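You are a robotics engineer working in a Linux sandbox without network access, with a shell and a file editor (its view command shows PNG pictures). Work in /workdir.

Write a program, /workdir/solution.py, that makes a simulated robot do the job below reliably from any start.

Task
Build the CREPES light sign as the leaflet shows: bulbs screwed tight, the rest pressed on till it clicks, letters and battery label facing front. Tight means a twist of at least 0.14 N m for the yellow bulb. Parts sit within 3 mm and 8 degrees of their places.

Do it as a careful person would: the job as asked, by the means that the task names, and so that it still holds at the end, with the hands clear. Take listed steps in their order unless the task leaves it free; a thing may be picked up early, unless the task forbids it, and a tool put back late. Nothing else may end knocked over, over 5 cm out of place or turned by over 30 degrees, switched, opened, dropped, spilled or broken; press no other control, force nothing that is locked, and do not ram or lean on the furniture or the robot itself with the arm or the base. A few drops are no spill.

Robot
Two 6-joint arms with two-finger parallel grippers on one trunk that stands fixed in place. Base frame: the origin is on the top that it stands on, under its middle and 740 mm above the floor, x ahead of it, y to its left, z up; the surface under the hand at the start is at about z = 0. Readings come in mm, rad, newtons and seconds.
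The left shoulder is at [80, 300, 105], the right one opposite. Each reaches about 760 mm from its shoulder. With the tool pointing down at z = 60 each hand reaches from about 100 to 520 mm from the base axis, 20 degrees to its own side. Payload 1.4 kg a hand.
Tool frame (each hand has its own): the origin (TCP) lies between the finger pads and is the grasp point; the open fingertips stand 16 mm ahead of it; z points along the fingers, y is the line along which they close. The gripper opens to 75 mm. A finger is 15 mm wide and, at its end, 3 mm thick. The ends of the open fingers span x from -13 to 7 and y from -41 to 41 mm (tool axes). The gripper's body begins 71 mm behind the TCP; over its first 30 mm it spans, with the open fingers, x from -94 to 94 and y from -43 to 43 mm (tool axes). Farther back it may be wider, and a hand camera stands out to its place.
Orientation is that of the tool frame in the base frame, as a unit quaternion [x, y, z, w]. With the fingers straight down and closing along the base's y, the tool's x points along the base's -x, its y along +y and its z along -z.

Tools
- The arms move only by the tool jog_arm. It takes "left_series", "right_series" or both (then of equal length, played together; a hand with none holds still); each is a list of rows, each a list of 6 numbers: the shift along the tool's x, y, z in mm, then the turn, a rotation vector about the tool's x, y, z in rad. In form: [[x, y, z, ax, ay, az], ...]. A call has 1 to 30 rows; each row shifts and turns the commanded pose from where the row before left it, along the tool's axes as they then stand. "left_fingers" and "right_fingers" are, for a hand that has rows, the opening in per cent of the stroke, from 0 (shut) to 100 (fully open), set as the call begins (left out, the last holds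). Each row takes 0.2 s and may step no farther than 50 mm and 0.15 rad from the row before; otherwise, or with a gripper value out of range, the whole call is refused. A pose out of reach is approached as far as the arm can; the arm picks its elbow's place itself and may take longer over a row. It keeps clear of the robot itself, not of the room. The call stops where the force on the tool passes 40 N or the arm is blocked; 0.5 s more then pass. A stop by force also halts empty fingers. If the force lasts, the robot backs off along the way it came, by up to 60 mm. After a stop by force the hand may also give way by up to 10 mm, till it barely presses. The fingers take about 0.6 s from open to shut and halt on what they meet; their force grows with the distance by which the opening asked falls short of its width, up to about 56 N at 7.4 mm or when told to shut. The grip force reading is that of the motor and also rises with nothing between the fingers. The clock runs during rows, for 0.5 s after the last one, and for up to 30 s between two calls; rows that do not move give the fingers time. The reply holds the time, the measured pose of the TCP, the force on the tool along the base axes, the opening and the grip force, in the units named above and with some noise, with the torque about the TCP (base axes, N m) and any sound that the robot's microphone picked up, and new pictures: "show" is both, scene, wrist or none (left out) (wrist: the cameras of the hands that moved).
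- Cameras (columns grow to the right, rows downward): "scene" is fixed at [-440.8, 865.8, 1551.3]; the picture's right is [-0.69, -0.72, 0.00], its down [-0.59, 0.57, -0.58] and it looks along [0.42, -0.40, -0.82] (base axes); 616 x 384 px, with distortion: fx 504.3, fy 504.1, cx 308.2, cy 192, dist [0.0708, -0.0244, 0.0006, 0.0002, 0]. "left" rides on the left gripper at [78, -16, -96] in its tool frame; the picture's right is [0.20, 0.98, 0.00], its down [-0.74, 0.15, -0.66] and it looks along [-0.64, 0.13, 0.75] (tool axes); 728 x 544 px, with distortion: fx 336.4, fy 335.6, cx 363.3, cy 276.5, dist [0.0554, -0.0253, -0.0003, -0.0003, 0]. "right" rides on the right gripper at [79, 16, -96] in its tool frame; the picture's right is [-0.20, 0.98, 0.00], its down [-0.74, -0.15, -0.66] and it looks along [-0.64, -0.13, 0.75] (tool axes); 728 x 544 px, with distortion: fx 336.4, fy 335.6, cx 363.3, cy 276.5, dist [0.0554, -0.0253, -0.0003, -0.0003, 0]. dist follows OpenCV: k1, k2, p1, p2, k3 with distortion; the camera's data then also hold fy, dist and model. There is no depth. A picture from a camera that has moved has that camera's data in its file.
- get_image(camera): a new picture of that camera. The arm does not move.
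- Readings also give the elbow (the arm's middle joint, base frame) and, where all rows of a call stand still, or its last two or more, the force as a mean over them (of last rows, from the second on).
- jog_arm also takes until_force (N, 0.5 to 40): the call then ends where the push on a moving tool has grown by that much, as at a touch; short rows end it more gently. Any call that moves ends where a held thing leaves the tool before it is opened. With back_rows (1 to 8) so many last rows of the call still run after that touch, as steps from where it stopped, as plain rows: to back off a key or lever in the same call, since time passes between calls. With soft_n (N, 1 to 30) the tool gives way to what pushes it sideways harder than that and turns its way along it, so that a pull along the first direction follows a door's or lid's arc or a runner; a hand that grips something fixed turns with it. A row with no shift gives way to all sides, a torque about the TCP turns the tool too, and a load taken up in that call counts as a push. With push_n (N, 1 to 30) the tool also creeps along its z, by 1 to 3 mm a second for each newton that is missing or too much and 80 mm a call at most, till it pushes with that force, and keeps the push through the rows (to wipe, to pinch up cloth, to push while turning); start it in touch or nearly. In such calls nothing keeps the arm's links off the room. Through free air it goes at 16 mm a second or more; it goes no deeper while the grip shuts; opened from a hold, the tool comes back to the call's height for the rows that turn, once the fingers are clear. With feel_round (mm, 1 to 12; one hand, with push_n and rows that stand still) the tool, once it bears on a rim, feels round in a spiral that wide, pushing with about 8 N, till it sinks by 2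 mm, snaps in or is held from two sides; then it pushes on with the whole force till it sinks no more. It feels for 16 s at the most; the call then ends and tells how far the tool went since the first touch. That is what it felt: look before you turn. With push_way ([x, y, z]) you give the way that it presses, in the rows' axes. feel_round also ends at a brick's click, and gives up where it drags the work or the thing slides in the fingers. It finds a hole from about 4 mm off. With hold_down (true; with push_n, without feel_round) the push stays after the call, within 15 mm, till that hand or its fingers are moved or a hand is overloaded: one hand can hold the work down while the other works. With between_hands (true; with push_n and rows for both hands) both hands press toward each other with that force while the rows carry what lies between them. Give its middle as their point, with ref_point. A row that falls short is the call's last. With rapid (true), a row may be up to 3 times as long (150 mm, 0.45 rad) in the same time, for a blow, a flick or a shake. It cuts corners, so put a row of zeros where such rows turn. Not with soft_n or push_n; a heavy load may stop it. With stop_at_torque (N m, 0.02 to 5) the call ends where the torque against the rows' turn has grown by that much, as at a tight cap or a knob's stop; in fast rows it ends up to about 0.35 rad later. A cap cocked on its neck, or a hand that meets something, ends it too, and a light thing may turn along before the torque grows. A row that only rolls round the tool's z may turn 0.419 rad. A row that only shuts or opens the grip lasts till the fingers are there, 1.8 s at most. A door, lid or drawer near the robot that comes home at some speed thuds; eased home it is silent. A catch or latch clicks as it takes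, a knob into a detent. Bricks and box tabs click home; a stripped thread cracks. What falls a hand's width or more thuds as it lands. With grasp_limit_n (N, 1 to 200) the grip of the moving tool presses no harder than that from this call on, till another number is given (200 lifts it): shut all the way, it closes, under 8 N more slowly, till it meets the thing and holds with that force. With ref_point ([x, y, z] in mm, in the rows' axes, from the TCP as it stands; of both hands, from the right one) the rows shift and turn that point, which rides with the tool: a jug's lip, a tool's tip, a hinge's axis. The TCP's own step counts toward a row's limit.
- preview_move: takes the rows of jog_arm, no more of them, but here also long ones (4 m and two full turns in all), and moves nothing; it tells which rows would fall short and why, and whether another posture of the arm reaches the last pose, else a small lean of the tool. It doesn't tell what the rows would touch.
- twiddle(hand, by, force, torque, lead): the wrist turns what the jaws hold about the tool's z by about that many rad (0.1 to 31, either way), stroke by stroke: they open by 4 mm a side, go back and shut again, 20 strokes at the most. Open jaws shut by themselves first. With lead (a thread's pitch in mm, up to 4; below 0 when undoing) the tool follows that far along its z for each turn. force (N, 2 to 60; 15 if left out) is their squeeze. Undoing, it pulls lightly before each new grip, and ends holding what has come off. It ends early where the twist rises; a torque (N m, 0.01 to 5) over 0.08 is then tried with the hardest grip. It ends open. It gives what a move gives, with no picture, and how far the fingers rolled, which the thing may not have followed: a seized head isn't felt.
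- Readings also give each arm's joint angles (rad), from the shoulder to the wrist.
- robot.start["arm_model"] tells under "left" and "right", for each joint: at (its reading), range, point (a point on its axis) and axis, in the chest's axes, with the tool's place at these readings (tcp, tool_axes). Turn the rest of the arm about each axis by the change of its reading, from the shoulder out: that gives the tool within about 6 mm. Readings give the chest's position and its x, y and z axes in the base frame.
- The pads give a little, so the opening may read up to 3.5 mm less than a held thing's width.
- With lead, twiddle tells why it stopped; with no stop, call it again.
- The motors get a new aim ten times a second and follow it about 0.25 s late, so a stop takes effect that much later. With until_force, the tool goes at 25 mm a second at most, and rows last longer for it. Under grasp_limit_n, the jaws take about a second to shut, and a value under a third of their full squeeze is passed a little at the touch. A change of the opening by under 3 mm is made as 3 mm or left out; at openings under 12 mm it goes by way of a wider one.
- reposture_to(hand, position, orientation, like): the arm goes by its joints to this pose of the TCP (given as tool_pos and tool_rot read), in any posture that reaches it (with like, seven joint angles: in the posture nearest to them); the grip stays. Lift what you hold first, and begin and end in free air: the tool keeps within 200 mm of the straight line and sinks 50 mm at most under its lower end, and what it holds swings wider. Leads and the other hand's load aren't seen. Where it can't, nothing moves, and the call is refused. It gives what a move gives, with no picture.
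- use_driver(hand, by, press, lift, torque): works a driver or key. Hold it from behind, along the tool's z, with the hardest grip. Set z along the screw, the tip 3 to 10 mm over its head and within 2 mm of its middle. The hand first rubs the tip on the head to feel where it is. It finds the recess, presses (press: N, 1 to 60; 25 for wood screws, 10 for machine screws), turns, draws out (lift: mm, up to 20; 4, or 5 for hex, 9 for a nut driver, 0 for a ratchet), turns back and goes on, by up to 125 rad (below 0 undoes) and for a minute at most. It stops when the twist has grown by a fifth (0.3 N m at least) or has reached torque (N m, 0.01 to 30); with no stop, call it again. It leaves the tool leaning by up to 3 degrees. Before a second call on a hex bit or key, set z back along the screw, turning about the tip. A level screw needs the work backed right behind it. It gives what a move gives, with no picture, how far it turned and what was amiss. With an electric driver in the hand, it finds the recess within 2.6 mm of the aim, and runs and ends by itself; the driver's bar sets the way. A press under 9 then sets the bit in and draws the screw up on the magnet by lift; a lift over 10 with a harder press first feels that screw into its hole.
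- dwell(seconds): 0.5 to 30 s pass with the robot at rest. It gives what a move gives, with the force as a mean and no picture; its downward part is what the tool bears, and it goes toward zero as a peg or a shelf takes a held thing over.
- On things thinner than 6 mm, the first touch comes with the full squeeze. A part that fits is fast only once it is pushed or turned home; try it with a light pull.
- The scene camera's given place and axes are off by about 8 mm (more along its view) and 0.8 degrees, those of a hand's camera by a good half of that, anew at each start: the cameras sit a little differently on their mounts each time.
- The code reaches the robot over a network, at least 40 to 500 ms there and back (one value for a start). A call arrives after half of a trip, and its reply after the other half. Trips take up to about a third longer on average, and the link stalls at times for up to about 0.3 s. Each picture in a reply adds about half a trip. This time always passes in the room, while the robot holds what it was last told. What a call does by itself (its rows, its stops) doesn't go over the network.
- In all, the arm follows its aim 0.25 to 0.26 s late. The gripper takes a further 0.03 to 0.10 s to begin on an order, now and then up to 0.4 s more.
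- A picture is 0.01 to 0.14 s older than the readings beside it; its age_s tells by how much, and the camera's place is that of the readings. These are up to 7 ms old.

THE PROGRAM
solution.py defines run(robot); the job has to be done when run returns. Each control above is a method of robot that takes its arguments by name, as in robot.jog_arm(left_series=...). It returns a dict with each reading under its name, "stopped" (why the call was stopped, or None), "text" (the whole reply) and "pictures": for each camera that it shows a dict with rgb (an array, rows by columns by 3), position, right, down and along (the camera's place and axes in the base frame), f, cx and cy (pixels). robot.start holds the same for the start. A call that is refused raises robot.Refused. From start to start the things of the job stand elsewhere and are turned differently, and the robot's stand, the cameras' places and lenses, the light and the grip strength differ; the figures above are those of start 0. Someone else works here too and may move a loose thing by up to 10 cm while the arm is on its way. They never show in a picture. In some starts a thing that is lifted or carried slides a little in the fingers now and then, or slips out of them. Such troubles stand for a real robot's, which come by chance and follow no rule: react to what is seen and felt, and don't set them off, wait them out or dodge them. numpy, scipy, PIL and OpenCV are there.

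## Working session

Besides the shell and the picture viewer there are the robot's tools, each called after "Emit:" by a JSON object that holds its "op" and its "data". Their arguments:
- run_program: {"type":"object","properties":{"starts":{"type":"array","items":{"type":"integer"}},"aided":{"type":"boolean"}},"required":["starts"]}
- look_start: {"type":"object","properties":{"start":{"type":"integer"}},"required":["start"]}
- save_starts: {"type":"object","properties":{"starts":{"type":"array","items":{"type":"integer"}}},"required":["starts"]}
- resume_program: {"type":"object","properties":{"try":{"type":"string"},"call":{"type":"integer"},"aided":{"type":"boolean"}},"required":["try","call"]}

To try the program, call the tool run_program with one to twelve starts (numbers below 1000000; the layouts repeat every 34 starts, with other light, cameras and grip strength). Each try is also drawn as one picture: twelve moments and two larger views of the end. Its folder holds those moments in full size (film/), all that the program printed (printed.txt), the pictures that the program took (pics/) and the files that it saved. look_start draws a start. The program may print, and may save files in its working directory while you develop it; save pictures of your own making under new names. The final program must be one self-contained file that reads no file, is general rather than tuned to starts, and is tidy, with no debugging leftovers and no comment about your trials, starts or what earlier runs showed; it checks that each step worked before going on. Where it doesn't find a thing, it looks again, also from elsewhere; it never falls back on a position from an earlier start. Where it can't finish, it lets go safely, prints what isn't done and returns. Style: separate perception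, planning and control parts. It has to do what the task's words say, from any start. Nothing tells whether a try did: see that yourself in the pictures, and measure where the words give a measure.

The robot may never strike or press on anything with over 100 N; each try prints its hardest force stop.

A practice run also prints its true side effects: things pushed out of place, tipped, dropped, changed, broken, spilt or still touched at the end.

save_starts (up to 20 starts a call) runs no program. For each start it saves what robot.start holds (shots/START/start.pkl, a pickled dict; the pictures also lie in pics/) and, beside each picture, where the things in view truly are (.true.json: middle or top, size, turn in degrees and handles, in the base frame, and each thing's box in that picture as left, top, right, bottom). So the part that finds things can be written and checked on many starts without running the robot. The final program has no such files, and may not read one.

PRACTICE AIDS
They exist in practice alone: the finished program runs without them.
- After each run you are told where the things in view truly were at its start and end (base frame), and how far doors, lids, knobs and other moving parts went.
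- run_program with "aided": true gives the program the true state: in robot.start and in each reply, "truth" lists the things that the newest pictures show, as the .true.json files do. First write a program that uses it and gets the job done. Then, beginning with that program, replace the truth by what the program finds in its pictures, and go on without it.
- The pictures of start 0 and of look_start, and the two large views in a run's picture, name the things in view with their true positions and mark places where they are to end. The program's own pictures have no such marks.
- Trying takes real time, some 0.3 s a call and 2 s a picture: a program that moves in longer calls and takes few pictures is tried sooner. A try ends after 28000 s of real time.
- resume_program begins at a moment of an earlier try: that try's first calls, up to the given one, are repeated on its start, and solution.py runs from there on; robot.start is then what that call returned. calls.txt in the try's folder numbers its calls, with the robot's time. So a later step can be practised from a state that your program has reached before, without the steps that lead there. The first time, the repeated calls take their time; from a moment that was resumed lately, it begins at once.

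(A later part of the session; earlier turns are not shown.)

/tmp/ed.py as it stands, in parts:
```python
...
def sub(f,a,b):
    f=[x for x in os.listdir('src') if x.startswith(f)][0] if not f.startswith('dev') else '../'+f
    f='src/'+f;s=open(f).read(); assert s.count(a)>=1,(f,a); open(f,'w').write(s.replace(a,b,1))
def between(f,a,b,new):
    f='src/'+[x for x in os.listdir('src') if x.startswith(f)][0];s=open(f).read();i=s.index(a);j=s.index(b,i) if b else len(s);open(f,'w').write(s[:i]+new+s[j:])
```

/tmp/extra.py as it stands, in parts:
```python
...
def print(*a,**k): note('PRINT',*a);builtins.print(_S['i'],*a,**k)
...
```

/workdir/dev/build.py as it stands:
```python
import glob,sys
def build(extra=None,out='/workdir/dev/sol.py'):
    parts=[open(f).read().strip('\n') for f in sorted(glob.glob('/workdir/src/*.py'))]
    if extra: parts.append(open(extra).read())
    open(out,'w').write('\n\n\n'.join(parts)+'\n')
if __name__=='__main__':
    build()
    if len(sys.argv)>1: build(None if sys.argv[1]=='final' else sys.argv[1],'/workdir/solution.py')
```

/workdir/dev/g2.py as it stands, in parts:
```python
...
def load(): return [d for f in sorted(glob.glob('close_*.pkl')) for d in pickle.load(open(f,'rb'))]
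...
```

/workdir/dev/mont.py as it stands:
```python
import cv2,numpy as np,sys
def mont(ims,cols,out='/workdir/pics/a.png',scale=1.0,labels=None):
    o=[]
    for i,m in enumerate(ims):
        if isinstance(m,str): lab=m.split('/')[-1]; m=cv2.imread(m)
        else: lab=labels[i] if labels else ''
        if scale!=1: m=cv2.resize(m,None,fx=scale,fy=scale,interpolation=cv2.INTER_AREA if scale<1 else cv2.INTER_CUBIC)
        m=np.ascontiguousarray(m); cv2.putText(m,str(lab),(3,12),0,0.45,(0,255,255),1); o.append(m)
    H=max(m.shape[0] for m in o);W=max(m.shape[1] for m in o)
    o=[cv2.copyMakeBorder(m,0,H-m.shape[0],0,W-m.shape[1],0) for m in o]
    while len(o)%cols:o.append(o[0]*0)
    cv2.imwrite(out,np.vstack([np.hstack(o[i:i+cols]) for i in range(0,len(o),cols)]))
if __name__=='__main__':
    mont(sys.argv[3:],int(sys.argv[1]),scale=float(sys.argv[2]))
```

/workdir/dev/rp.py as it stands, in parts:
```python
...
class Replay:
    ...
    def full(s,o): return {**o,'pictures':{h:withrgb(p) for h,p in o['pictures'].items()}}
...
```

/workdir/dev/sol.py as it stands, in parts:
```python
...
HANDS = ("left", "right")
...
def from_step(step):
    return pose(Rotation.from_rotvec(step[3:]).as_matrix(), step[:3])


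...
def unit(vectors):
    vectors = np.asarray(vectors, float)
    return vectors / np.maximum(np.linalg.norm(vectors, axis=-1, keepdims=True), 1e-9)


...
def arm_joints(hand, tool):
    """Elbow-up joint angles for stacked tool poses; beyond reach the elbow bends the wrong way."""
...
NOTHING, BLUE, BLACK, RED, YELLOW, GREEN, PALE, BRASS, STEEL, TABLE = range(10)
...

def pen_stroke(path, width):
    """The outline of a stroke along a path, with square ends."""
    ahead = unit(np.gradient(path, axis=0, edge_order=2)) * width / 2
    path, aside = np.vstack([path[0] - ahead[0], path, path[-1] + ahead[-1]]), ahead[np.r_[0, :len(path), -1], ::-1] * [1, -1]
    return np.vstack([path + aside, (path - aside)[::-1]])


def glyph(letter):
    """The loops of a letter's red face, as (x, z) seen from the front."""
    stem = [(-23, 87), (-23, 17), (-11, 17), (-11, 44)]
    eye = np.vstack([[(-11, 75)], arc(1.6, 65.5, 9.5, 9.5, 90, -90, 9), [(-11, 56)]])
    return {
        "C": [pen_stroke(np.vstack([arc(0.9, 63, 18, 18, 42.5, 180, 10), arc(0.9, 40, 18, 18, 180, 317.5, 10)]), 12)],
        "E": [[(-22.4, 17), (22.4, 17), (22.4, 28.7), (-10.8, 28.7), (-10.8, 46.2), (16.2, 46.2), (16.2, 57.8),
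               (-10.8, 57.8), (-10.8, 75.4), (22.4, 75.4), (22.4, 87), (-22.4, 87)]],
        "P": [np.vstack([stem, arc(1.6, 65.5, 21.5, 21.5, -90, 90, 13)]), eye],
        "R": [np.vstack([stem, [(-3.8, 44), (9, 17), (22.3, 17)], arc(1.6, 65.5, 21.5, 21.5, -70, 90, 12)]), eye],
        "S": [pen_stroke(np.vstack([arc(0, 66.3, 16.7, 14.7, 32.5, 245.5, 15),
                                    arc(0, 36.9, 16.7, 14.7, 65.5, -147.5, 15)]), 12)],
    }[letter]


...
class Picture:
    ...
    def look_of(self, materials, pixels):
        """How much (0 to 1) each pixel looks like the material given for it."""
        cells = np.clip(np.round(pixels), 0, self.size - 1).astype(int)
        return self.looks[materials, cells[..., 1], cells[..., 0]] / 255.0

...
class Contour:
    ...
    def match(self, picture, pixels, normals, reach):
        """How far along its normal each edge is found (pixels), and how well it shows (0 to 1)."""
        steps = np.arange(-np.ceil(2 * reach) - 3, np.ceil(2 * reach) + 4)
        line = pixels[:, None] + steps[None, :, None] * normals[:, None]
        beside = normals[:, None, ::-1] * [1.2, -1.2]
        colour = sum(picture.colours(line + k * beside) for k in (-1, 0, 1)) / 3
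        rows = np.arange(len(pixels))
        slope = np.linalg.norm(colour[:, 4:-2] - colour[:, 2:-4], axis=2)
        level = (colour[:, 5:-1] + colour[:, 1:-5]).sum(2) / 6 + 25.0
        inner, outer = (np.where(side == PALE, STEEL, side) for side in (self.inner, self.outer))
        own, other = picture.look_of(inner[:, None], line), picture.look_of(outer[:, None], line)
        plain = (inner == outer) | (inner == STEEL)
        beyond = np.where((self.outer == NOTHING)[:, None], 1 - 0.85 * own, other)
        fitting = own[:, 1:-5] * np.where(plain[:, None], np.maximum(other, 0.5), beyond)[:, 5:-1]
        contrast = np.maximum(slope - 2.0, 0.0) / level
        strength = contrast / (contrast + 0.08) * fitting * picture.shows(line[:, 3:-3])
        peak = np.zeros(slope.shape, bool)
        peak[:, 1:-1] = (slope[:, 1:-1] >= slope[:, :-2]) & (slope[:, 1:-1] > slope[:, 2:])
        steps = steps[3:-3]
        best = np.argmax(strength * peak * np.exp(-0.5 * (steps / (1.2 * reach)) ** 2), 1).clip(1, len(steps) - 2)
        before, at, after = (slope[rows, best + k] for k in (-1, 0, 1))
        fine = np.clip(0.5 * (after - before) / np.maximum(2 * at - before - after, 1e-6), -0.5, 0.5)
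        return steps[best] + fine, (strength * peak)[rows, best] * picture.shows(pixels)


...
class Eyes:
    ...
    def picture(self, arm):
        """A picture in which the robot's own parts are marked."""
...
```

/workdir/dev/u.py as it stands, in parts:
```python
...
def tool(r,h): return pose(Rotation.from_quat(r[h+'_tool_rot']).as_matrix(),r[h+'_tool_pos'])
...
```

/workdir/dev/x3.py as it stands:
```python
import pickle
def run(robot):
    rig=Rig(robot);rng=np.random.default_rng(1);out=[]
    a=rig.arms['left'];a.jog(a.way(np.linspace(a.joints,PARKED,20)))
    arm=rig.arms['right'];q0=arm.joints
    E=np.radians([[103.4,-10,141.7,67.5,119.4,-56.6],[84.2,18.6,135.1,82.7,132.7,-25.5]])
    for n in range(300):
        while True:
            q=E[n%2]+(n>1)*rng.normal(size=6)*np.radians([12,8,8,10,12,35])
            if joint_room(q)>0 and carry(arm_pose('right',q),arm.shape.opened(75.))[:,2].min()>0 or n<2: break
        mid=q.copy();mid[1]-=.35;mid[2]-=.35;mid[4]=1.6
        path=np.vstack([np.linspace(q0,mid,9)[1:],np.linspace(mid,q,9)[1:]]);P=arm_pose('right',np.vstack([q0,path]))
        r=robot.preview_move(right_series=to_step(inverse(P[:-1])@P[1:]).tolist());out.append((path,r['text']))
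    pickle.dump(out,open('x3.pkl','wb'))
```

```bash
cd /workdir; grep -hE "lowered|  push|snap" runs/009_start{3,13,22,1}/notes.txt | cut -c1-130 | head -60; grep -v PLAN runs/010_start0/notes.txt | cut -c1-150 | tail -32
```

```text
31 134s   lowered [-0.1  1.6  0.9  0.1  0.1  0.2] [1.6, 1.7, 4.6]
32 136s   REPLY heard: snap
32 136s   push 16.00 [-0.2  1.6 -3.   0.  -0.6  0.2] [-1.9, -2.5, 13.2]
33 138s   push 1.00 [ 0.3  1.5 -0.8  0.  -0.   0.2] [-4.1, -2.9, 2.7]
90 341s   lowered [-4.8 -1.5  8.9 -0.1  1.3  0.2] [-0.8, -0.6, 11.5]
91 343s   push 1.00 [-5.1 -1.2 10.5 -0.2  0.9  0.2] [-3.3, -2.4, 0.7]
98 353s   lowered [-0.7 -0.   1.9  0.2  0.2 -0.1] [1.5, 1.1, 3.0]
99 354s   push 16.00 [-5.6  0.1 -2.3  0.4  1.9  0.2] [-3.5, -3.4, 13.2]
100 356s   push 22.00 [-8.3 -0.7 -4.7  0.4  3.1  0.2] [-6.9, -5.8, 20.2]
101 358s   push 28.00 [-11.9  -1.1 -12.5   0.3   4.1   0.4] [-10.3, -7.1, 24.0]
39 161s   lowered [ 0.7  0.8  1.7 -0.  -0.2  0.2] [-0.9, -0.4, 0.1]
40 163s   REPLY heard: snap
40 163s   push 16.00 [ 0.4  0.3 -2.3  0.1 -0.2  0. ] [-0.8, -3.0, 17.2]
41 165s   push 1.00 [ 0.5  0.7 -1.2  0.1 -0.1  0. ] [-2.8, 0.3, 3.8]
108 370s   lowered [-0.8  0.7  3.9  0.6  0.3 -0.1] [2.5, 0.9, 11.1]
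109 372s   REPLY heard: snap
109 372s   push 16.00 [-1.1  0.4 -1.4  0.4  0.3 -0.1] [0.1, 0.3, 8.8]
110 374s   push 1.00 [-0.9  0.3 -0.6  0.3  0.2 -0.1] [-0.1, 0.6, 0.9]
53 198s   lowered [ 0.3 -0.3  1.6  0.1  0.1 -0.1] [1.5, 1.2, 3.7]
54 200s   REPLY heard: snap
54 200s   push 16.00 [-0.7  0.3 -1.8  0.8  0.8 -0.2] [-0.4, -3.3, 11.9]
55 201s   push 1.00 [-1.3  0.8 -0.7  0.6  0.8 -0.2] [-2.6, -2.6, 1.2]
76 256s   lowered [ 0.4  0.8  1.1 -0.1  0.1 -0. ] [2.0, 0.6, 3.3]
77 258s   push 16.00 [ 0.9  0.8 -1.6  0.5  0.5 -0.1] [-0.5, -0.6, 16.2]
78 260s   REPLY heard: snap
78 260s   push 22.00 [-1.3  0.8 -3.5  0.8  1.2 -0.2] [-0.3, -1.4, 19.4]
79 262s   push 1.00 [-1.3  1.  -1.3  0.2  0.7 -0.1] [-3.1, -2.5, 0.2]
48 201s   lowered [-0.1  0.1  2.9  0.3 -0.2  0.2] [1.5, -1.1, 3.0]
49 203s   push 16.00 [ 6.4  0.9 -1.2  0.7 -2.4  0.3] [-0.8, 4.5, 12.0]
50 205s   push 22.00 [11.4  1.  -3.6  0.5 -4.6  0.3] [-1.0, 8.6, 19.2]
51 208s   push 28.00 [16.4 -0.2 -7.7  0.2 -6.8  0.2] [-3.7, 11.7, 23.4]grep: runs/010_start0/notes.txt: No such file or directory
```

```bash
cd /workdir; cat dev/x2.py | head -50; head -c 2500 runs/010_start0/printed.txt; cat dev/u.py | head -60; cat dev/p1.py; cat dev/lay.py
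```

```text
import sys,time,traceback; sys.path.insert(0,'/workdir/dev')
from rec import Rec
np.set_printoptions(precision=2,suppress=True,linewidth=170)
D=np.array([1,1,1,57.3,57.3,57.3])
def setup(robot):
    from lay import layout
    s=[t for t in robot.start['truth'] if 'sign base' in t['name']][0]
    L=[layout(k) for k in range(34) if any('sign base' in t['name'] and np.allclose(t['centre'],s['centre'],atol=2) for t in layout(k))][0]
    rig=Rig(robot);eyes=Eyes(rig);room=Room(rig.calibration,eyes.base);mv=Mover(rig,eyes,room)
    K={k:letter_kind(k) for k in 'CREPS'};K.update(battery=battery_kind(),knob=knob_kind(),bulb=bulb_kind())
    room.bare[:]=True
    for t in L:
        n=t['name'];c=t['centre'];T=on_table(c[0],c[1],np.radians(t['yaw']))
        k=K[n[7].upper()] if 'letter' in n else K['battery'] if 'battery' in n else K['knob'] if 'knob' in n else None
        if k: room.things.append(Thing(k,T@k.rests[0]))
        elif 'yellow' in n: room.things.append(Thing(K['bulb'],shift(c[0],c[1],4)))
        elif 'sign base' in n: B=T
        else:
            g=np.mgrid[-.5:.5:300j,-.5:.5:150j].reshape(2,-1).T;z=np.ones(len(g))
            if 'leaflet' in n: z=np.clip((g[:,1]+.5)*1.8,0.02,1)
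            stamp_points(room.others,carry(T,np.c_[g,z]*t['size']))
    rig.calibration.values[-3:]=*B[:2,3],heading(B);room.base_found=True
    for h in HANDS: eyes.find_mount(rig.arms[h])
    others=room.others;room.others=np.full(MAP_SHAPE,95,np.int16);room.others[280:]=300;room.base_found=False
    rnd=np.random.default_rng(0);pts=np.mgrid[60:821:40,-660:661:40,15:16].reshape(3,-1).T.astype(float);wanted=np.ones(len(pts))
    for h in HANDS:
        arm=mv.working_arm(h);own=pts[:,1]*SIDE[h]>-150;th=room.things;room.things=[]
        rc=mv.reach(arm);rc2=Reach(arm.shape,rig.calibration,rc.terrain)
        vf=ViewFinder(rc,arm.mount,rnd,pts[own]+[0,0,0],(330,560));cams=vf.cameras
        vf.quality=in_view(cams,pts[own])*ramp(np.linalg.norm(cams[:,None,:3,3]-pts[own],axis=-1),1120,330)
        for k in range(5):
            i=vf.best(arm.joints,wanted[own])
            try: mv.travel(arm,vf.joints[i])
            except Setback as x: print(x);vf.quality[i]=0;continue
            wanted[own]*=1-.8*vf.quality[i]
        room.things=th
    print('survey',rig.reply['time'],wanted.mean(),(wanted>.6).mean())
    room.others=others;room.base_found=True;room.bare[:100]=False
    from ex import view
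    for h in HANDS:
        arm=mv.working_arm(h);az=np.degrees(np.arctan2(B[1,3]-300*SIDE[h],B[0,3]-60))
        for d,e,da in((330,50,0),(260,45,-35),(260,45,35)):
            m,T,_=max((view(h,B[:3,3]+[0,60*SIDE[h],30],d,e-de,az+da+a) for a in(-10,0,10) for de in(0,8,15)),key=lambda v:min(v[0],.15))
            if m<.03: continue
            try: mv.travel(arm,arm_joints(h,T))
            except Setback as x: print(x);continue
            P=eyes.picture(arm);g=rig.calibration.base
            f=max((eyes.measure(P,eyes.base,g@shift(a,b,0),spread_of(5,1),[40,25,15,10,6,3,2]) for a,b in((0,0),(0,20),(0,-20))),key=lambda f:f.support)
            print('base',h,round(f.support,2),f.count,to_step(inverse(g)@P.camera@f.seen_from)*D)
            if f.support>.45: eyes.learn(P,f)
import sys,pickle,json,time,glob; sys.path.insert(0,'/workdir/dev')
import build; build.build()
from sol import *
from mont import mont
np.set_printoptions(precision=2,suppress=True,linewidth=170)
def loadpic(path):
    j=json.load(open(path[:-4]+'.json')); j['rgb']=cv2.imread(path)[...,::-1]; return j
def q6(r,h): q=r[h+'_joint angles']; return np.array(q[:2]+q[3:])
def tool(r,h): return pose(Rotation.from_quat(r[h+'_tool_rot']).as_matrix(),r[h+'_tool_pos'])
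def shots(log):
    L=pickle.load(open(log,'rb'));last=None
    for n,kw,o in L:
        if 'left_tool_pos' in o: last=o
        for h,p in (o.get('pictures') or {}).items(): yield h,p,last
def draw(pic,items,zoom=1,gamma=0.75,crop=None):
    im=np.uint8(255*(np.clip(pic.rgb[...,::-1],0,255)/255.)**gamma)
    im[pic.hidden>0]=im[pic.hidden>0]*0.8+[0,0,30]
    im=cv2.resize(im,None,fx=zoom,fy=zoom,interpolation=cv2.INTER_CUBIC)
    for k,(m,T) in enumerate(items):
        c=Contour(m,T,pic)
        if not len(c.points): continue
        _,px,n=c.in_picture(T,pic); off,st=c.match(pic,px,n,1.5)
        for p,o,s in zip((px+.5)*zoom-.5,off,st):
            cv2.circle(im,(int(round(p[0])),int(round(p[1]))),0 if zoom<2 else 1,(0,255,0) if s>0.15 and abs(o)<1.5 else (255,0,255),-1)
    if crop is not None: im=im[max(0,int(crop[1]*zoom)):int(crop[3]*zoom),max(0,int(crop[0]*zoom)):int(crop[2]*zoom)]
    return im
def deg(s): s=np.array(s,float).copy(); s[...,3:]*=57.296; return s
def loadlog(run):
    """log entries with a loader for their pictures"""
    L=pickle.load(open(f'/workdir/runs/{run}/log.pkl','rb'));files={h:sorted(glob.glob(f'/workdir/runs/{run}/pics/*_{h}.png'),key=lambda f:int(f.split('/')[-1].split('_')[0])) for h in('left','right','scene')}
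    for n,kw,o in L:
        for h,p in o['pictures'].items(): p['file']=files[h].pop(0)
    return L
def withrgb(p): return {**p,'rgb':cv2.imread(p['file'])[...,::-1]}
def truemap(L,G=np.eye(4)):
    H=np.zeros(MAP_SHAPE,np.int16)
    for t in L:
        if any(w in t['name'] for w in('leaflet','jar','sugar','bulb block')):
            c=t['centre'];T=G@on_table(c[0],c[1],np.radians(t['yaw']));g=np.mgrid[-.5:.5:300j,-.5:.5:150j].reshape(2,-1).T;z=np.ones(len(g))
            if 'jar' in t['name']: z=1.*(np.hypot(*g.T)<.5)
            if 'leaflet' in t['name']: z=np.clip((g[:,1]+.5)*1.8,0.02,1)
            stamp_points(H,carry(T,np.c_[g,z]*t['size']))
    return H
def mapim(room,H=None,spots=True):
    h=room.heights();im=cv2.applyColorMap(np.uint8(np.clip(h,0,300)*.85),cv2.COLORMAP_TURBO);im[h==0]=255;im[h>=900]=90
    im[(h==0)&(room.unexplained()>0)]=215
    if H is not None: im[cv2.morphologyEx(np.uint8(H>1),cv2.MORPH_GRADIENT,disc(1))>0]=(255,0,255)
    if spots:
        for p,d in room.free_spots(None): r,c=map_cells(p);cv2.circle(im,(int(c),int(r)),3,(0,160,0),-1)
    return np.ascontiguousarray(im[::-1,::-1][30:430,20:620])
from u import *
from lay import layout
t=time.time();K={k:letter_kind(k) for k in 'CREPS'};K.update(battery=battery_kind(),knob=knob_kind(),bulb=bulb_kind());BM=base_model();BS=BM.skin(2)
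SH={h:HandShape(h) for h in HANDS}
def truth_things(L):
    out=[]
    for t in L:
        n=t['name'];c=t['centre'];y=np.radians(t['yaw'])
        if 'letter' in n: k=K[n[7].upper()]
        elif 'battery' in n: k=K['battery']
        elif 'knob' in n: k=K['knob']
        elif 'yellow' in n: out.append([K['bulb'],shift(c[0],c[1],4)]);continue
        else: continue
        out.append([k,on_table(c[0],c[1],y)@k.rests[0]])
    return out
def static(L):
    H=np.zeros(MAP_SHAPE,np.int16);stamp_column(H,0,0,48,600)
    for s in(-1,1): stamp_column(H,60,300*s,65,150)
    for t in L:
        c=t['centre'];T=on_table(c[0],c[1],np.radians(t['yaw']));sz=np.array(t['size'])
        if 'sign base' in t['name']: B=T;stamp_points(H,carry(T,BS))
        elif any(w in t['name'] for w in('leaflet','jar','sugar','bulb block')):
            g=np.mgrid[-.5:.5:300j,-.5:.5:150j].reshape(2,-1).T;z=np.ones(len(g))
            if 'leaflet' in t['name']: z=np.clip((g[:,1]+.5)*1.8,0.02,1)
            stamp_points(H,carry(T,np.c_[g,z]*sz))
    return H,B
def spots(H,n=26):
    D=ndimage.distance_transform_edt(H==0)*MAP_CELL
    P=np.mgrid[120:640:20,-580:581:20].reshape(2,-1).T.astype(float);d=D[map_cells(P)];out=[]
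    r=np.min([np.linalg.norm(P-[60,s*300],axis=1) for s in(-1,1)],0);sc=np.where((d>48)&(r>170)&(r<570),np.minimum(d,130),-1.)
    while len(out)<n and sc.max()>0:
        k=sc.argmax();out.append((P[k],d[k]));sc[np.linalg.norm(P-P[k],axis=1)<70]=-1
    return out
def plan(kind,T,goal,H,lift,extra=None):
    C=Calibration();ter=Terrain(H);R={h:Reach(SH[h],C,ter) for h in HANDS}
    st=[Station(T@SPINS if kind.round else T[None],25 if kind.name=='bulb' else 12)]
    if extra is None:
      for p,d in spots(H):
        for rest in kind.rests[:1 if kind.round else 2]+(kind.rests[3:5] if kind.name=='battery' else []):
            if d>62 or rest[2,2]**2>.9: st.append(Station(shift(*p,0)@SPINS@rest,12,0.002*max(0,110-d)))
    else: st+=[Station(e@SPINS,25) for e in extra]
    st.append(Station(goal@SPINS if kind.round else goal[None],lift))
    P=TransferPlanner(kind,R,st);ch=P.plan()
    if not ch: return 'X'+('' if P.can_take() else 't')+('' if np.isfinite(P.costs[P.last]).any() else 'g')
    return ''.join(c.hand[0] for c in ch)+'%d'%round(np.degrees(np.arccos(-ch[-1].grip.tool[2,2].clip(-1,1))))
if __name__=='__main__':
  print(time.time()-t,{k:len(v.grips) for k,v in K.items()},len(SH['left'].points))
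  for s in map(int,sys.argv[1:]) if sys.argv[1:] else range(34):
    L=layout(s);H0,B=static(L);th=truth_things(L);res=[];t=time.time()
    socks=sorted([B@shift(x,-40,40) for x in SOCKETS],key=lambda T:-np.linalg.norm(T[:2,3]-[60,-300]))
    goals=[('bulb',g,20) for g in socks]+[('knob',B@shift(SHAFT,-40,33.5),20),('battery',B@shift(HOLDER,-40,31),28)]+[(k,B@shift(x,45,62),18) for k,x in zip(WORD,LETTER_PLACES)]
    done=set()
    for n,(name,g,lift) in enumerate(goals):
        c=[i for i,x in enumerate(th) if x[0].name==name and i not in done]
        if not c: res.append('?');continue
        i=min(c,key=lambda i:th[i][1][0,3]);done.add(i)
        H=H0.copy()
        for j,(k,T) in enumerate(th):
            if j!=i: stamp_points(H,carry(T,k.skin))
        res.append(name[0]+':'+plan(th[i][0],th[i][1],g,H,lift,socks[n+1:] if name=='bulb' else None));th[i][1]=g
    print(s,*res,'%.0fs'%(time.time()-t),flush=True)
import json,glob,pickle,numpy as np
def layout(s):
    T={}
    for f in sorted(glob.glob(f'/workdir/shots/{s}/pics/*.true.json')):
        j=json.load(open(f)); j=j if isinstance(j,list) else j.get('things',j)
        for t in j:
            c=t.get('centre') or t.get('middle') or t.get('top')
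            T[(t['name'],round(c[0]),round(c[1]))]=t
    return list(T.values())
if __name__=='__main__':
    print(layout(0)[:3])
    for s in range(34):
        L=layout(s); g=lambda n:[t for t in L if n in t['name']]
        f=lambda t:'(%d,%d,%d)'%(t['centre'][0],t['centre'][1],t.get('yaw',0))
        print(s,'B',*map(f,g('sign base')),'bl',*map(f,g('bulb block')),'k',*map(f,g('knob')),'bat',*map(f,g('battery')),*[t['name'][7]+f(t) for t in g('letter')])
```

```bash
cd /workdir/dev; grep -n -A22 "def press\|K=" x2.py | sed -n 1,5p >/dev/null; cat > k5.py <<'E'
from u import *
R=[];P=[]
for run in ['009_start0','009_start5','009_start1','009_start3','009_start13','009_start22']:
    L=pickle.load(open(f'/workdir/runs/{run}/log.pkl','rb'));aim={h:tool(L[0][2],h) for h in HANDS};play={h:np.zeros(6) for h in HANDS};ok={h:True for h in HANDS}
    S=np.radians([.1,.4,.4,.3,.4,.2]);res={h:[] for h in HANDS}
    for n,kw,o in L[1:]:
        for h in HANDS:
            if h+'_series' not in kw: continue
            if 'push_n' in kw or o['stopped'] or any('out of reach' in k for k in o): ok[h]=False
            q0=arm_joints(h,aim[h]);st=q0
            for r in kw[h+'_series']:
                aim[h]=aim[h]@from_step(np.array(r));q=arm_joints(h,aim[h]);play[h]=np.clip(play[h]+q-q0,-S,S);q0=q
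            if ok[h] and np.abs(q-st).max()>.3: res[h].append(np.r_[q-arm_joints(h,tool(o,h)),play[h]])
    for h in HANDS:
        a=np.degrees(res[h])
        if len(a)>4: print(run,h,len(a),'mean',a[:,:6].mean(0),'max',np.abs(a[:,:6]).max(0),'gain',np.array([np.polyfit(a[:,6+j],a[:,j],1)[0] for j in range(6)]),'res',(a[:,:6]-a[:,6:]).std(0))
E
python3 k5.py; ls ../runs/010_start0; grep -n "STIFF\|330" x2.py x1.py x3.py | head
```

```text
009_start0 left 18 mean [-0.08  0.21 -0.32  0.27 -0.3   0.05] max [0.64 1.4  1.56 0.66 1.56 0.86] gain [-0.53  0.86  0.52  0.16 -0.23  2.13] res [0.32 0.29 0.41 0.3  0.6  0.32]
009_start0 right 22 mean [ 0.06 -0.26  0.51 -0.01 -0.11  0.01] max [0.49 1.39 2.92 4.06 0.71 0.85] gain [ 0.83 -0.01 -0.68 -0.38  0.47  0.96] res [0.18 0.57 1.01 1.07 0.31 0.29]
009_start5 left 23 mean [-0.05 -0.05 -0.12  0.03 -0.2   0.03] max [0.38 1.24 2.66 4.83 0.61 1.1 ] gain [0.51 0.24 0.46 0.53 0.53 2.2 ] res [0.13 0.44 0.64 1.07 0.24 0.35]
009_start5 right 26 mean [ 0.01  0.12 -0.2   0.14 -0.13 -0.02] max [0.55 2.18 4.49 2.08 0.99 0.94] gain [-0.23 -0.1  -0.37  0.21  0.68  1.92] res [0.25 0.71 1.23 0.63 0.24 0.33]
009_start1 left 16 mean [-0.19  0.07 -0.07 -0.11 -0.18 -0.05] max [0.63 0.57 1.02 0.58 0.77 0.7 ] gain [0.5  0.34 0.41 0.13 0.8  1.45] res [0.21 0.32 0.44 0.37 0.27 0.25]
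009_start1 right 18 mean [-0.08  0.2  -0.45  0.16 -0.22 -0.04] max [0.86 1.46 2.62 1.3  1.03 0.79] gain [0.75 0.14 0.82 0.95 1.02 1.  ] res [0.3  0.55 0.72 0.51 0.2  0.3 ]
009_start3 left 21 mean [ 0.04 -0.12  0.27 -0.26  0.1   0.09] max [0.49 0.65 1.64 1.61 0.78 0.81] gain [ 0.88  0.24 -0.49  0.47  0.71  1.07] res [0.18 0.41 0.72 0.52 0.28 0.29]
009_start3 right 15 mean [-0.03 -0.   -0.03 -0.02 -0.04 -0.04] max [0.38 0.71 1.06 0.73 0.55 0.43] gain [-0.38  0.43  0.46  0.81  0.84  0.97] res [0.18 0.38 0.55 0.29 0.09 0.13]
009_start13 left 11 mean [ 0.01  0.23 -0.36  0.1  -0.13  0.12] max [0.69 2.57 4.74 2.35 0.51 0.85] gain [-1.45  0.99  0.89  2.18  0.42  2.13] res [0.32 0.68 1.41 0.64 0.27 0.32]
009_start13 right 37 mean [ 0.02  0.08 -0.    0.09 -0.01  0.13] max [0.72 1.11 2.33 5.46 2.22 1.07] gain [0.04 0.3  0.34 0.69 0.45 1.05] res [0.24 0.46 0.62 1.11 0.59 0.36]
009_start22 left 45 mean [ 0.08 -0.3   0.65 -0.24 -0.02 -0.05] max [1.32 3.52 7.59 4.24 1.72 1.34] gain [ 0.63  0.32 -0.71  0.5   0.56  1.89] res [0.42 0.75 1.48 1.07 0.53 0.44]
009_start22 right 12 mean [ 0.2   0.06 -0.13 -0.08  0.12  0.19] max [0.68 0.73 1.34 0.88 0.89 0.73] gain [-1.81  0.17 -0.02  0.55  0.74  0.82] res [0.34 0.48 0.75 0.45 0.29 0.24]
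calls.txt
film
film.png
pics
printed.txt
solution.py
x3.pkl
x2.py:29:        vf=ViewFinder(rc,arm.mount,rnd,pts[own]+[0,0,0],(330,560));cams=vf.cameras
x2.py:30:        vf.quality=in_view(cams,pts[own])*ramp(np.linalg.norm(cams[:,None,:3,3]-pts[own],axis=-1),1120,330)
x2.py:42:        for d,e,da in((330,50,0),(260,45,-35),(260,45,35)):
x1.py:27:        for d,e,da in((330,50,0),(260,45,-35),(260,45,35)):
```

```bash
cd /workdir/dev; cat > k5.py <<'E'
from u import *
A={0:[],1:[]}
for run in ['009_start0','009_start5','009_start1','009_start3','009_start13','009_start22']:
    L=pickle.load(open(f'/workdir/runs/{run}/log.pkl','rb'));aim={h:tool(L[0][2],h) for h in HANDS};ok={h:True for h in HANDS}
    for i,(n,kw,o) in enumerate(L[1:-1],1):
        for h in HANDS:
            if h+'_series' not in kw: continue
            if 'push_n' in kw or o['stopped'] or any('out of reach' in k for k in o): ok[h]=False
            st=arm_joints(h,aim[h])
            for r in kw[h+'_series']: aim[h]=aim[h]@from_step(np.array(r))
            q=arm_joints(h,aim[h]);nx=L[i+1]
            if ok[h] and np.abs(q-st).max()>.3:
                later=arm_joints(h,tool(nx[2],h))-arm_joints(h,tool(o,h)) if h+'_series' not in nx[1] else np.full(6,np.nan)
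                A['show' in kw].append(np.degrees(np.r_[q-arm_joints(h,tool(o,h)),later,q]))
for k in A:
    a=np.array(A[k]);print(k,len(a),'p50',np.percentile(abs(a[:,:6]),50,0),'p95',np.percentile(abs(a[:,:6]),95,0),'max',abs(a[:,:6]).max(0),'later move',np.nanpercentile(abs(a[:,6:12]),[50,100],0),np.isfinite(a[:,6]).sum())
a=np.array(A[1]);print(a[np.argsort(-abs(a[:,:6]).max(1))[:8]][:,[0,1,2,3,4,5,12,13,14,15,16,17]])
E
python3 k5.py
```

```text
0 109 p50 [0.16 0.25 0.4  0.38 0.29 0.33] p95 [0.69 1.4  2.33 1.89 1.07 0.93] max [1.32 2.57 4.74 5.46 2.22 1.23] later move [[0.07 0.04 0.06 0.06 0.06 0.04]
 [0.33 0.59 1.02 0.67 0.43 0.22]] 57
1 155 p50 [0.11 0.19 0.33 0.3  0.27 0.27] p95 [0.55 0.83 1.34 0.96 0.72 0.84] max [0.69 3.52 7.59 4.24 1.08 1.34] later move [[nan nan nan nan nan nan]
 [nan nan nan nan nan nan]] 0
[[  -0.02   -3.52    7.59   -4.24   -0.41    0.32   29.4    28.33   34.61   73.65   53.61  106.39]
 [   0.26   -0.65    2.11    4.06   -0.28    0.85   77.89   42.36   48.79   81.36   78.16  -64.03]
 [  -0.02   -1.07    2.97   -2.15    0.02    0.19   41.58   31.39   36.61   69.3   102.04   84.77]
 [   0.02    0.92   -1.95    0.95    0.06   -0.33   68.95   17.68   65.94   79.74  127.34 -105.27]
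 [  -0.1     0.9    -1.93    0.94    0.13   -0.09   76.15   34.92   39.69   83.7   128.16  -77.1 ]
 [  -0.23    0.97   -1.75    0.68   -0.36    0.29   26.68   23.16   37.74   72.35   62.44   80.47]
 [   0.03    0.29    0.62   -1.66    0.22   -0.63   48.46   47.17   40.57   48.28  133.5   -94.29]
 [   0.48   -0.89    1.53   -1.31   -0.06    1.22    5.35  -11.1    79.12   82.44   39.54  103.75]]
numpy/lib/_nanfunctions_impl.py:1617: RuntimeWarning: All-NaN slice encountered
  return fnb._ureduce(a,
```

```bash
cd /workdir/dev; cat b2.py; cat ed.py; cat rp.py; python3 g2.py 2>&1 | cut -c1-220
```

```text
from u import *
def globe(r):
    g=arc(0,0,r,r,-89.9,89.9,19);g[[0,-1],0]=0;return Model([Lathe(g,YELLOW)],2.0)
G=globe(19.5)
for run,i,shot,hid,S,z in pickle.load(open('bulbs.pkl','rb')):
    p=Picture(shot);p.hidden=hid;g=S@shift(0,0,z-THREAD_START+GLOBE_CENTRE)
    f=fit_model(G,p,g,spread_of(6,.1),[20,12,7,4,2,1.5]);eye=inverse(S)[:3,3];c=(inverse(S)@f.seen_from)[:3,3];d=unit(c-eye)
    t=-(eye[:2]@d[:2])/(d[:2]@d[:2]);hit=eye+t*d;true=z-THREAD_START+GLOBE_CENTRE
    print(run,i,'z',z,'sup %.2f/%d'%(f.support,f.count),'angle %.0f'%np.degrees(np.arccos(-d[2])),'dist %.0f'%norm(c-eye),'free fit',(c-[0,0,true]).round(1),'ray',(hit-[0,0,true]).round(1),'radius %.2f'%(19.5*norm([0,0,true]-eye)/norm(c-eye)))
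ims=[]
for run,i,shot,hid,S,z in pickle.load(open('bulbs.pkl','rb')):
    if (run[-1],i) in (('0',56),('5',62),('0',33)):
        p=Picture(shot);p.hidden=hid;g=S@shift(0,0,z-THREAD_START+GLOBE_CENTRE);u=p.project(g[:3,3]);c=(*(u-90),*(u+90))
        ims+=[draw(p,[(globe(20.1),g)],2,crop=c),cv2.resize(cv2.cvtColor(p.looks[YELLOW],cv2.COLOR_GRAY2BGR),None,fx=2,fy=2)[int(2*c[1]):int(2*c[3]),int(2*c[0]):int(2*c[2])]]
mont(ims[::2]+ims[1::2],3)
import os; os.chdir('/workdir')
def sub(f,a,b):
    f=[x for x in os.listdir('src') if x.startswith(f)][0] if not f.startswith('dev') else '../'+f
    f='src/'+f;s=open(f).read(); assert s.count(a)>=1,(f,a); open(f,'w').write(s.replace(a,b,1))
def between(f,a,b,new):
    f='src/'+[x for x in os.listdir('src') if x.startswith(f)][0];s=open(f).read();i=s.index(a);j=s.index(b,i) if b else len(s);open(f,'w').write(s[:i]+new+s[j:])
"""replay(run, stop): runs the program offline on a logged try; own=True uses the try's own solution.py. Returns (namespace, job)."""
from u import *
class Halt(BaseException): pass
class Replay:
    class Refused(Exception): pass
    def __init__(s,run,stop): s.L=loadlog(run);s.i=0;s.stop=stop;s.start=s.full(s.L[0][2]);s.warned=False
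    def full(s,o): return {**o,'pictures':{h:withrgb(p) for h,p in o['pictures'].items()}}
    def jog_arm(s,**kw):
        s.i+=1
        if s.i>=min(len(s.L),s.stop+1): raise Halt
        old=s.L[s.i][1]
        if not s.warned and (set(old)!=set(kw) or any(np.shape(old[k])!=np.shape(kw[k]) for k in kw)): print('diverged at',s.i);s.warned=True
        return s.full(s.L[s.i][2])
def replay(run,stop,own=True,patch=None):
    code=open(f'/workdir/runs/{run}/solution.py').read() if own else open('/workdir/dev/sol.py').read()+open('/workdir/dev/w.py').read()
    import types;m=types.ModuleType('m');sys.modules['m']=m;ns=m.__dict__;exec(compile(code,'replayed','exec'),ns);jobs=[]
    ns['hook'](ns['Job'],'__init__',lambda s,*a:jobs.append(s))
    if patch: patch(m)
    try: ns['run'](Replay(run,stop))
    except Halt: pass
    return m,jobs[0]
C held 13:117=0.62 3:62=0.43 3:70=0.96 3:84=0.52 3:85=0.48 3:86=0.45 3:87=0.51 3:88=0.48 3:89=0.45 3:92=0.51 3:93=0.48 3:94=0.50 3:95=0.53 3:96=0.51
C sight 13:114=0.79 13:121=0.72 3:58=0.47 3:66=0.76 3:75=0.49 3:80=0.49
E held 22:62=0.87 22:71=0.63 22:72=0.63 22:73=0.62 22:74=0.63 22:75=0.62
E sight 22:59=0.59 22:67=0.64
P held 22:33=0.57 22:42=0.82 22:50=0.71 22:51=0.67 22:52=0.69
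P sight 22:23=0.78 22:28=0.69 22:37=0.83 22:47=0.60
R held 1:29=0.58 1:37=0.76 1:45=0.52 1:46=0.60 1:47=0.55
R sight 1:25=0.72 1:34=0.65 1:42=0.95
S held 22:131=0.70
S sight 22:121=0.62 22:126=0.57 22:135=0.66 22:139=0.64
battery held 13:54=0.61 13:63=0.89 13:74=0.98 13:86=0.84 13:95=0.84 13:104=0.78 13:105=0.80 13:106=0.82 13:107=0.83
battery sight 13:45=0.72 13:50=0.89 13:58=1.00 13:68=0.95 13:70=0.99 13:78=0.15 13:81=0.92 13:90=1.00 13:99=0.86 13:100=0.75
bulb held 0:25=0.47 0:26=0.48 0:27=0.48 0:28=0.46 0:29=0.44 5:28=0.42 5:29=0.40 5:30=0.39
bulb sight 0:21=0.76 5:23=1.00
knob held 13:25=0.53 13:35=0.62 13:36=0.45 13:37=0.46 13:38=0.45 3:26=0.67 3:27=0.61 3:28=0.69 3:29=0.67 3:30=0.68
knob sight 13:22=0.81 13:30=0.83 3:23=0.82
```

```bash
cd /workdir/dev; cat > /tmp/e.py <<'E'
import sys;sys.path.insert(0,'/workdir/dev')
from ed import *
between('30','def pen_stroke','def glyph','''def pen_stroke(path, width, cap):
    """The outline of a stroke along a path, with square ends that stand out by cap."""
    ahead = unit(np.gradient(path, axis=0, edge_order=2))
    aside = ahead[np.r_[0, :len(path), -1], ::-1] * [width / 2, -width / 2]
    path = np.vstack([path[0] - cap * ahead[0], path, path[-1] + cap * ahead[-1]])
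    return np.vstack([path + aside, (path - aside)[::-1]])


''')
sub('30','180, 317.5, 10)]), 12)]','180, 317.5, 10)]), 12, 6)]')
sub('30','-147.5, 15)]), 12)]','-147.5, 15)]), 12, 2.5)]')
between('40','        own, other = picture.look_of','        contrast =','''        own, other = picture.look_of(inner[:, None], line), picture.look_of(outer[:, None], line)
        own = np.maximum(own, (inner == BLACK)[:, None] * 0.7 * picture.look_of(PALE, line))
        within = np.maximum(own[:, 1:-5], (inner == YELLOW)[:, None] * own[:, np.maximum(np.arange(-2, len(steps) - 8), 0)])
        plain = (inner == outer) | (inner == STEEL)
        beyond = np.where((self.outer == NOTHING)[:, None], 1 - 0.85 * own, other)
        fitting = within * np.where(plain[:, None], np.maximum(other, 0.5), beyond)[:, 5:-1]
''')
E
python3 /tmp/e.py; cd /workdir/dev;python3 g2.py 2>&1 | cut -c1-220; python3 b2.py; python3 g2.py 3:58 3:86 22:121 22:131 0:27 13:37
```

```text
C held 13:117=0.62 3:62=0.44 3:70=0.96 3:84=0.52 3:85=0.50 3:86=0.43 3:87=0.50 3:88=0.46 3:89=0.43 3:92=0.50 3:93=0.49 3:94=0.50 3:95=0.53 3:96=0.50
C sight 13:114=0.79 13:121=0.72 3:58=0.47 3:66=0.78 3:75=0.49 3:80=0.49
E held 22:62=0.87 22:71=0.63 22:72=0.63 22:73=0.62 22:74=0.63 22:75=0.62
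E sight 22:59=0.62 22:67=0.64
P held 22:33=0.57 22:42=0.82 22:50=0.71 22:51=0.67 22:52=0.69
P sight 22:23=0.78 22:28=0.70 22:37=0.83 22:47=0.60
R held 1:29=0.58 1:37=0.76 1:45=0.57 1:46=0.62 1:47=0.57
R sight 1:25=0.72 1:34=0.65 1:42=0.95
S held 22:131=0.81
S sight 22:121=0.70 22:126=0.65 22:135=0.72 22:139=0.72
battery held 13:54=0.61 13:63=0.89 13:74=0.98 13:86=0.84 13:95=0.84 13:104=0.78 13:105=0.80 13:106=0.82 13:107=0.83
battery sight 13:45=0.72 13:50=0.89 13:58=1.00 13:68=0.95 13:70=0.99 13:78=0.15 13:81=0.92 13:90=1.00 13:99=0.86 13:100=0.75
bulb held 0:25=0.88 0:26=0.88 0:27=0.88 0:28=0.87 0:29=0.87 5:28=0.69 5:29=0.70 5:30=0.66
bulb sight 0:21=0.82 5:23=1.00
knob held 13:25=0.53 13:35=0.62 13:36=0.45 13:37=0.46 13:38=0.45 3:26=0.67 3:27=0.61 3:28=0.69 3:29=0.67 3:30=0.68
knob sight 13:22=0.81 13:30=0.83 3:23=0.82
009_start5 34 z 41.0 sup 1.00/60 angle 17 dist 159 free fit [0.9 0.6 4.2] ray [-0.   0.   0.5] radius 20.04
009_start5 36 z 41.0 sup 0.92/66 angle 30 dist 167 free fit [2.8 0.3 5. ] ray [-0.   0.   0.1] radius 20.17
009_start5 62 z 30.0 sup 1.00/72 angle 29 dist 168 free fit [-3.  -0.4  6.1] ray [-0.   0.1  0.5] radius 20.28
009_start5 63 z 30.0 sup 0.97/70 angle 30 dist 170 free fit [2.9 0.1 5.5] ray [ 0.  -0.1  0.5] radius 20.22
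009_start5 68 z 30.0 sup 0.97/70 angle 30 dist 169 free fit [3.  0.2 5.6] ray [ 0.  -0.1  0.5] radius 20.23
009_start5 69 z 30.0 sup 0.96/69 angle 30 dist 169 free fit [3.  0.1 5.5] ray [ 0.  -0.1  0.4] radius 20.23
009_start5 74 z 30.0 sup 0.97/70 angle 30 dist 168 free fit [3.  0.1 5.7] ray [ 0.  -0.1  0.4] radius 20.25
009_start5 75 z 30.0 sup 1.00/72 angle 30 dist 167 free fit [2.9 0.2 5.6] ray [ 0.  -0.   0.5] radius 20.23
009_start5 80 z 30.0 sup 0.97/70 angle 30 dist 170 free fit [2.9 0.2 5.5] ray [ 0.  -0.   0.5] radius 20.22
009_start5 81 z 30.0 sup 0.99/71 angle 31 dist 167 free fit [3.  0.3 5.6] ray [ 0.  -0.   0.5] radius 20.24
009_start5 86 z 30.0 sup 0.96/69 angle 30 dist 166 free fit [2.9 0.3 5.5] ray [ 0.  -0.   0.5] radius 20.22
009_start5 87 z 30.0 sup 0.97/70 angle 30 dist 167 free fit [2.9 0.3 5.6] ray [ 0.  -0.   0.5] radius 20.24
009_start5 92 z 30.0 sup 0.97/70 angle 30 dist 167 free fit [3.  0.2 5.5] ray [ 0.  -0.   0.4] radius 20.23
009_start5 93 z 30.0 sup 0.97/70 angle 30 dist 168 free fit [3.  0.2 5.6] ray [ 0.  -0.1  0.5] radius 20.24
009_start5 98 z 30.0 sup 0.97/70 angle 30 dist 167 free fit [ 2.9 -0.   5.4] ray [ 0.  -0.1  0.5] radius 20.22
009_start5 99 z 30.0 sup 0.97/70 angle 30 dist 168 free fit [2.9 0.3 5.6] ray [ 0.  -0.   0.5] radius 20.23
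009_start0 33 z 41.0 sup 1.00/64 angle 21 dist 158 free fit [-1.4 -0.8  4.7] ray [ 0.  -0.1  0.4] radius 20.11
009_start0 35 z 41.0 sup 0.93/67 angle 29 dist 158 free fit [ 2.2 -0.6  4.3] ray [-0.  -0.1  0.2] radius 20.10
009_start0 56 z 30.0 sup 0.95/69 angle 29 dist 158 free fit [-2.4  0.3  4.9] ray [0.  0.1 0.6] radius 20.17
```

View /workdir/dev/pics/a.png

```text
The path /workdir/dev/pics/a.png does not exist. Please provide a valid path.
```

```bash
cd /workdir; cat dev/mont.py | head -12; ls -la pics/a.png
```

```text
import cv2,numpy as np,sys
def mont(ims,cols,out='/workdir/pics/a.png',scale=1.0,labels=None):
    o=[]
    for i,m in enumerate(ims):
        if isinstance(m,str): lab=m.split('/')[-1]; m=cv2.imread(m)
        else: lab=labels[i] if labels else ''
        if scale!=1: m=cv2.resize(m,None,fx=scale,fy=scale,interpolation=cv2.INTER_AREA if scale<1 else cv2.INTER_CUBIC)
        m=np.ascontiguousarray(m); cv2.putText(m,str(lab),(3,12),0,0.45,(0,255,255),1); o.append(m)
    H=max(m.shape[0] for m in o);W=max(m.shape[1] for m in o)
    o=[cv2.copyMakeBorder(m,0,H-m.shape[0],0,W-m.shape[1],0) for m in o]
    while len(o)%cols:o.append(o[0]*0)
    cv2.imwrite(out,np.vstack([np.hstack(o[i:i+cols]) for i in range(0,len(o),cols)]))
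-rw-r--r-- 1 agent agent 1111662 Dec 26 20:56 pics/a.png
```

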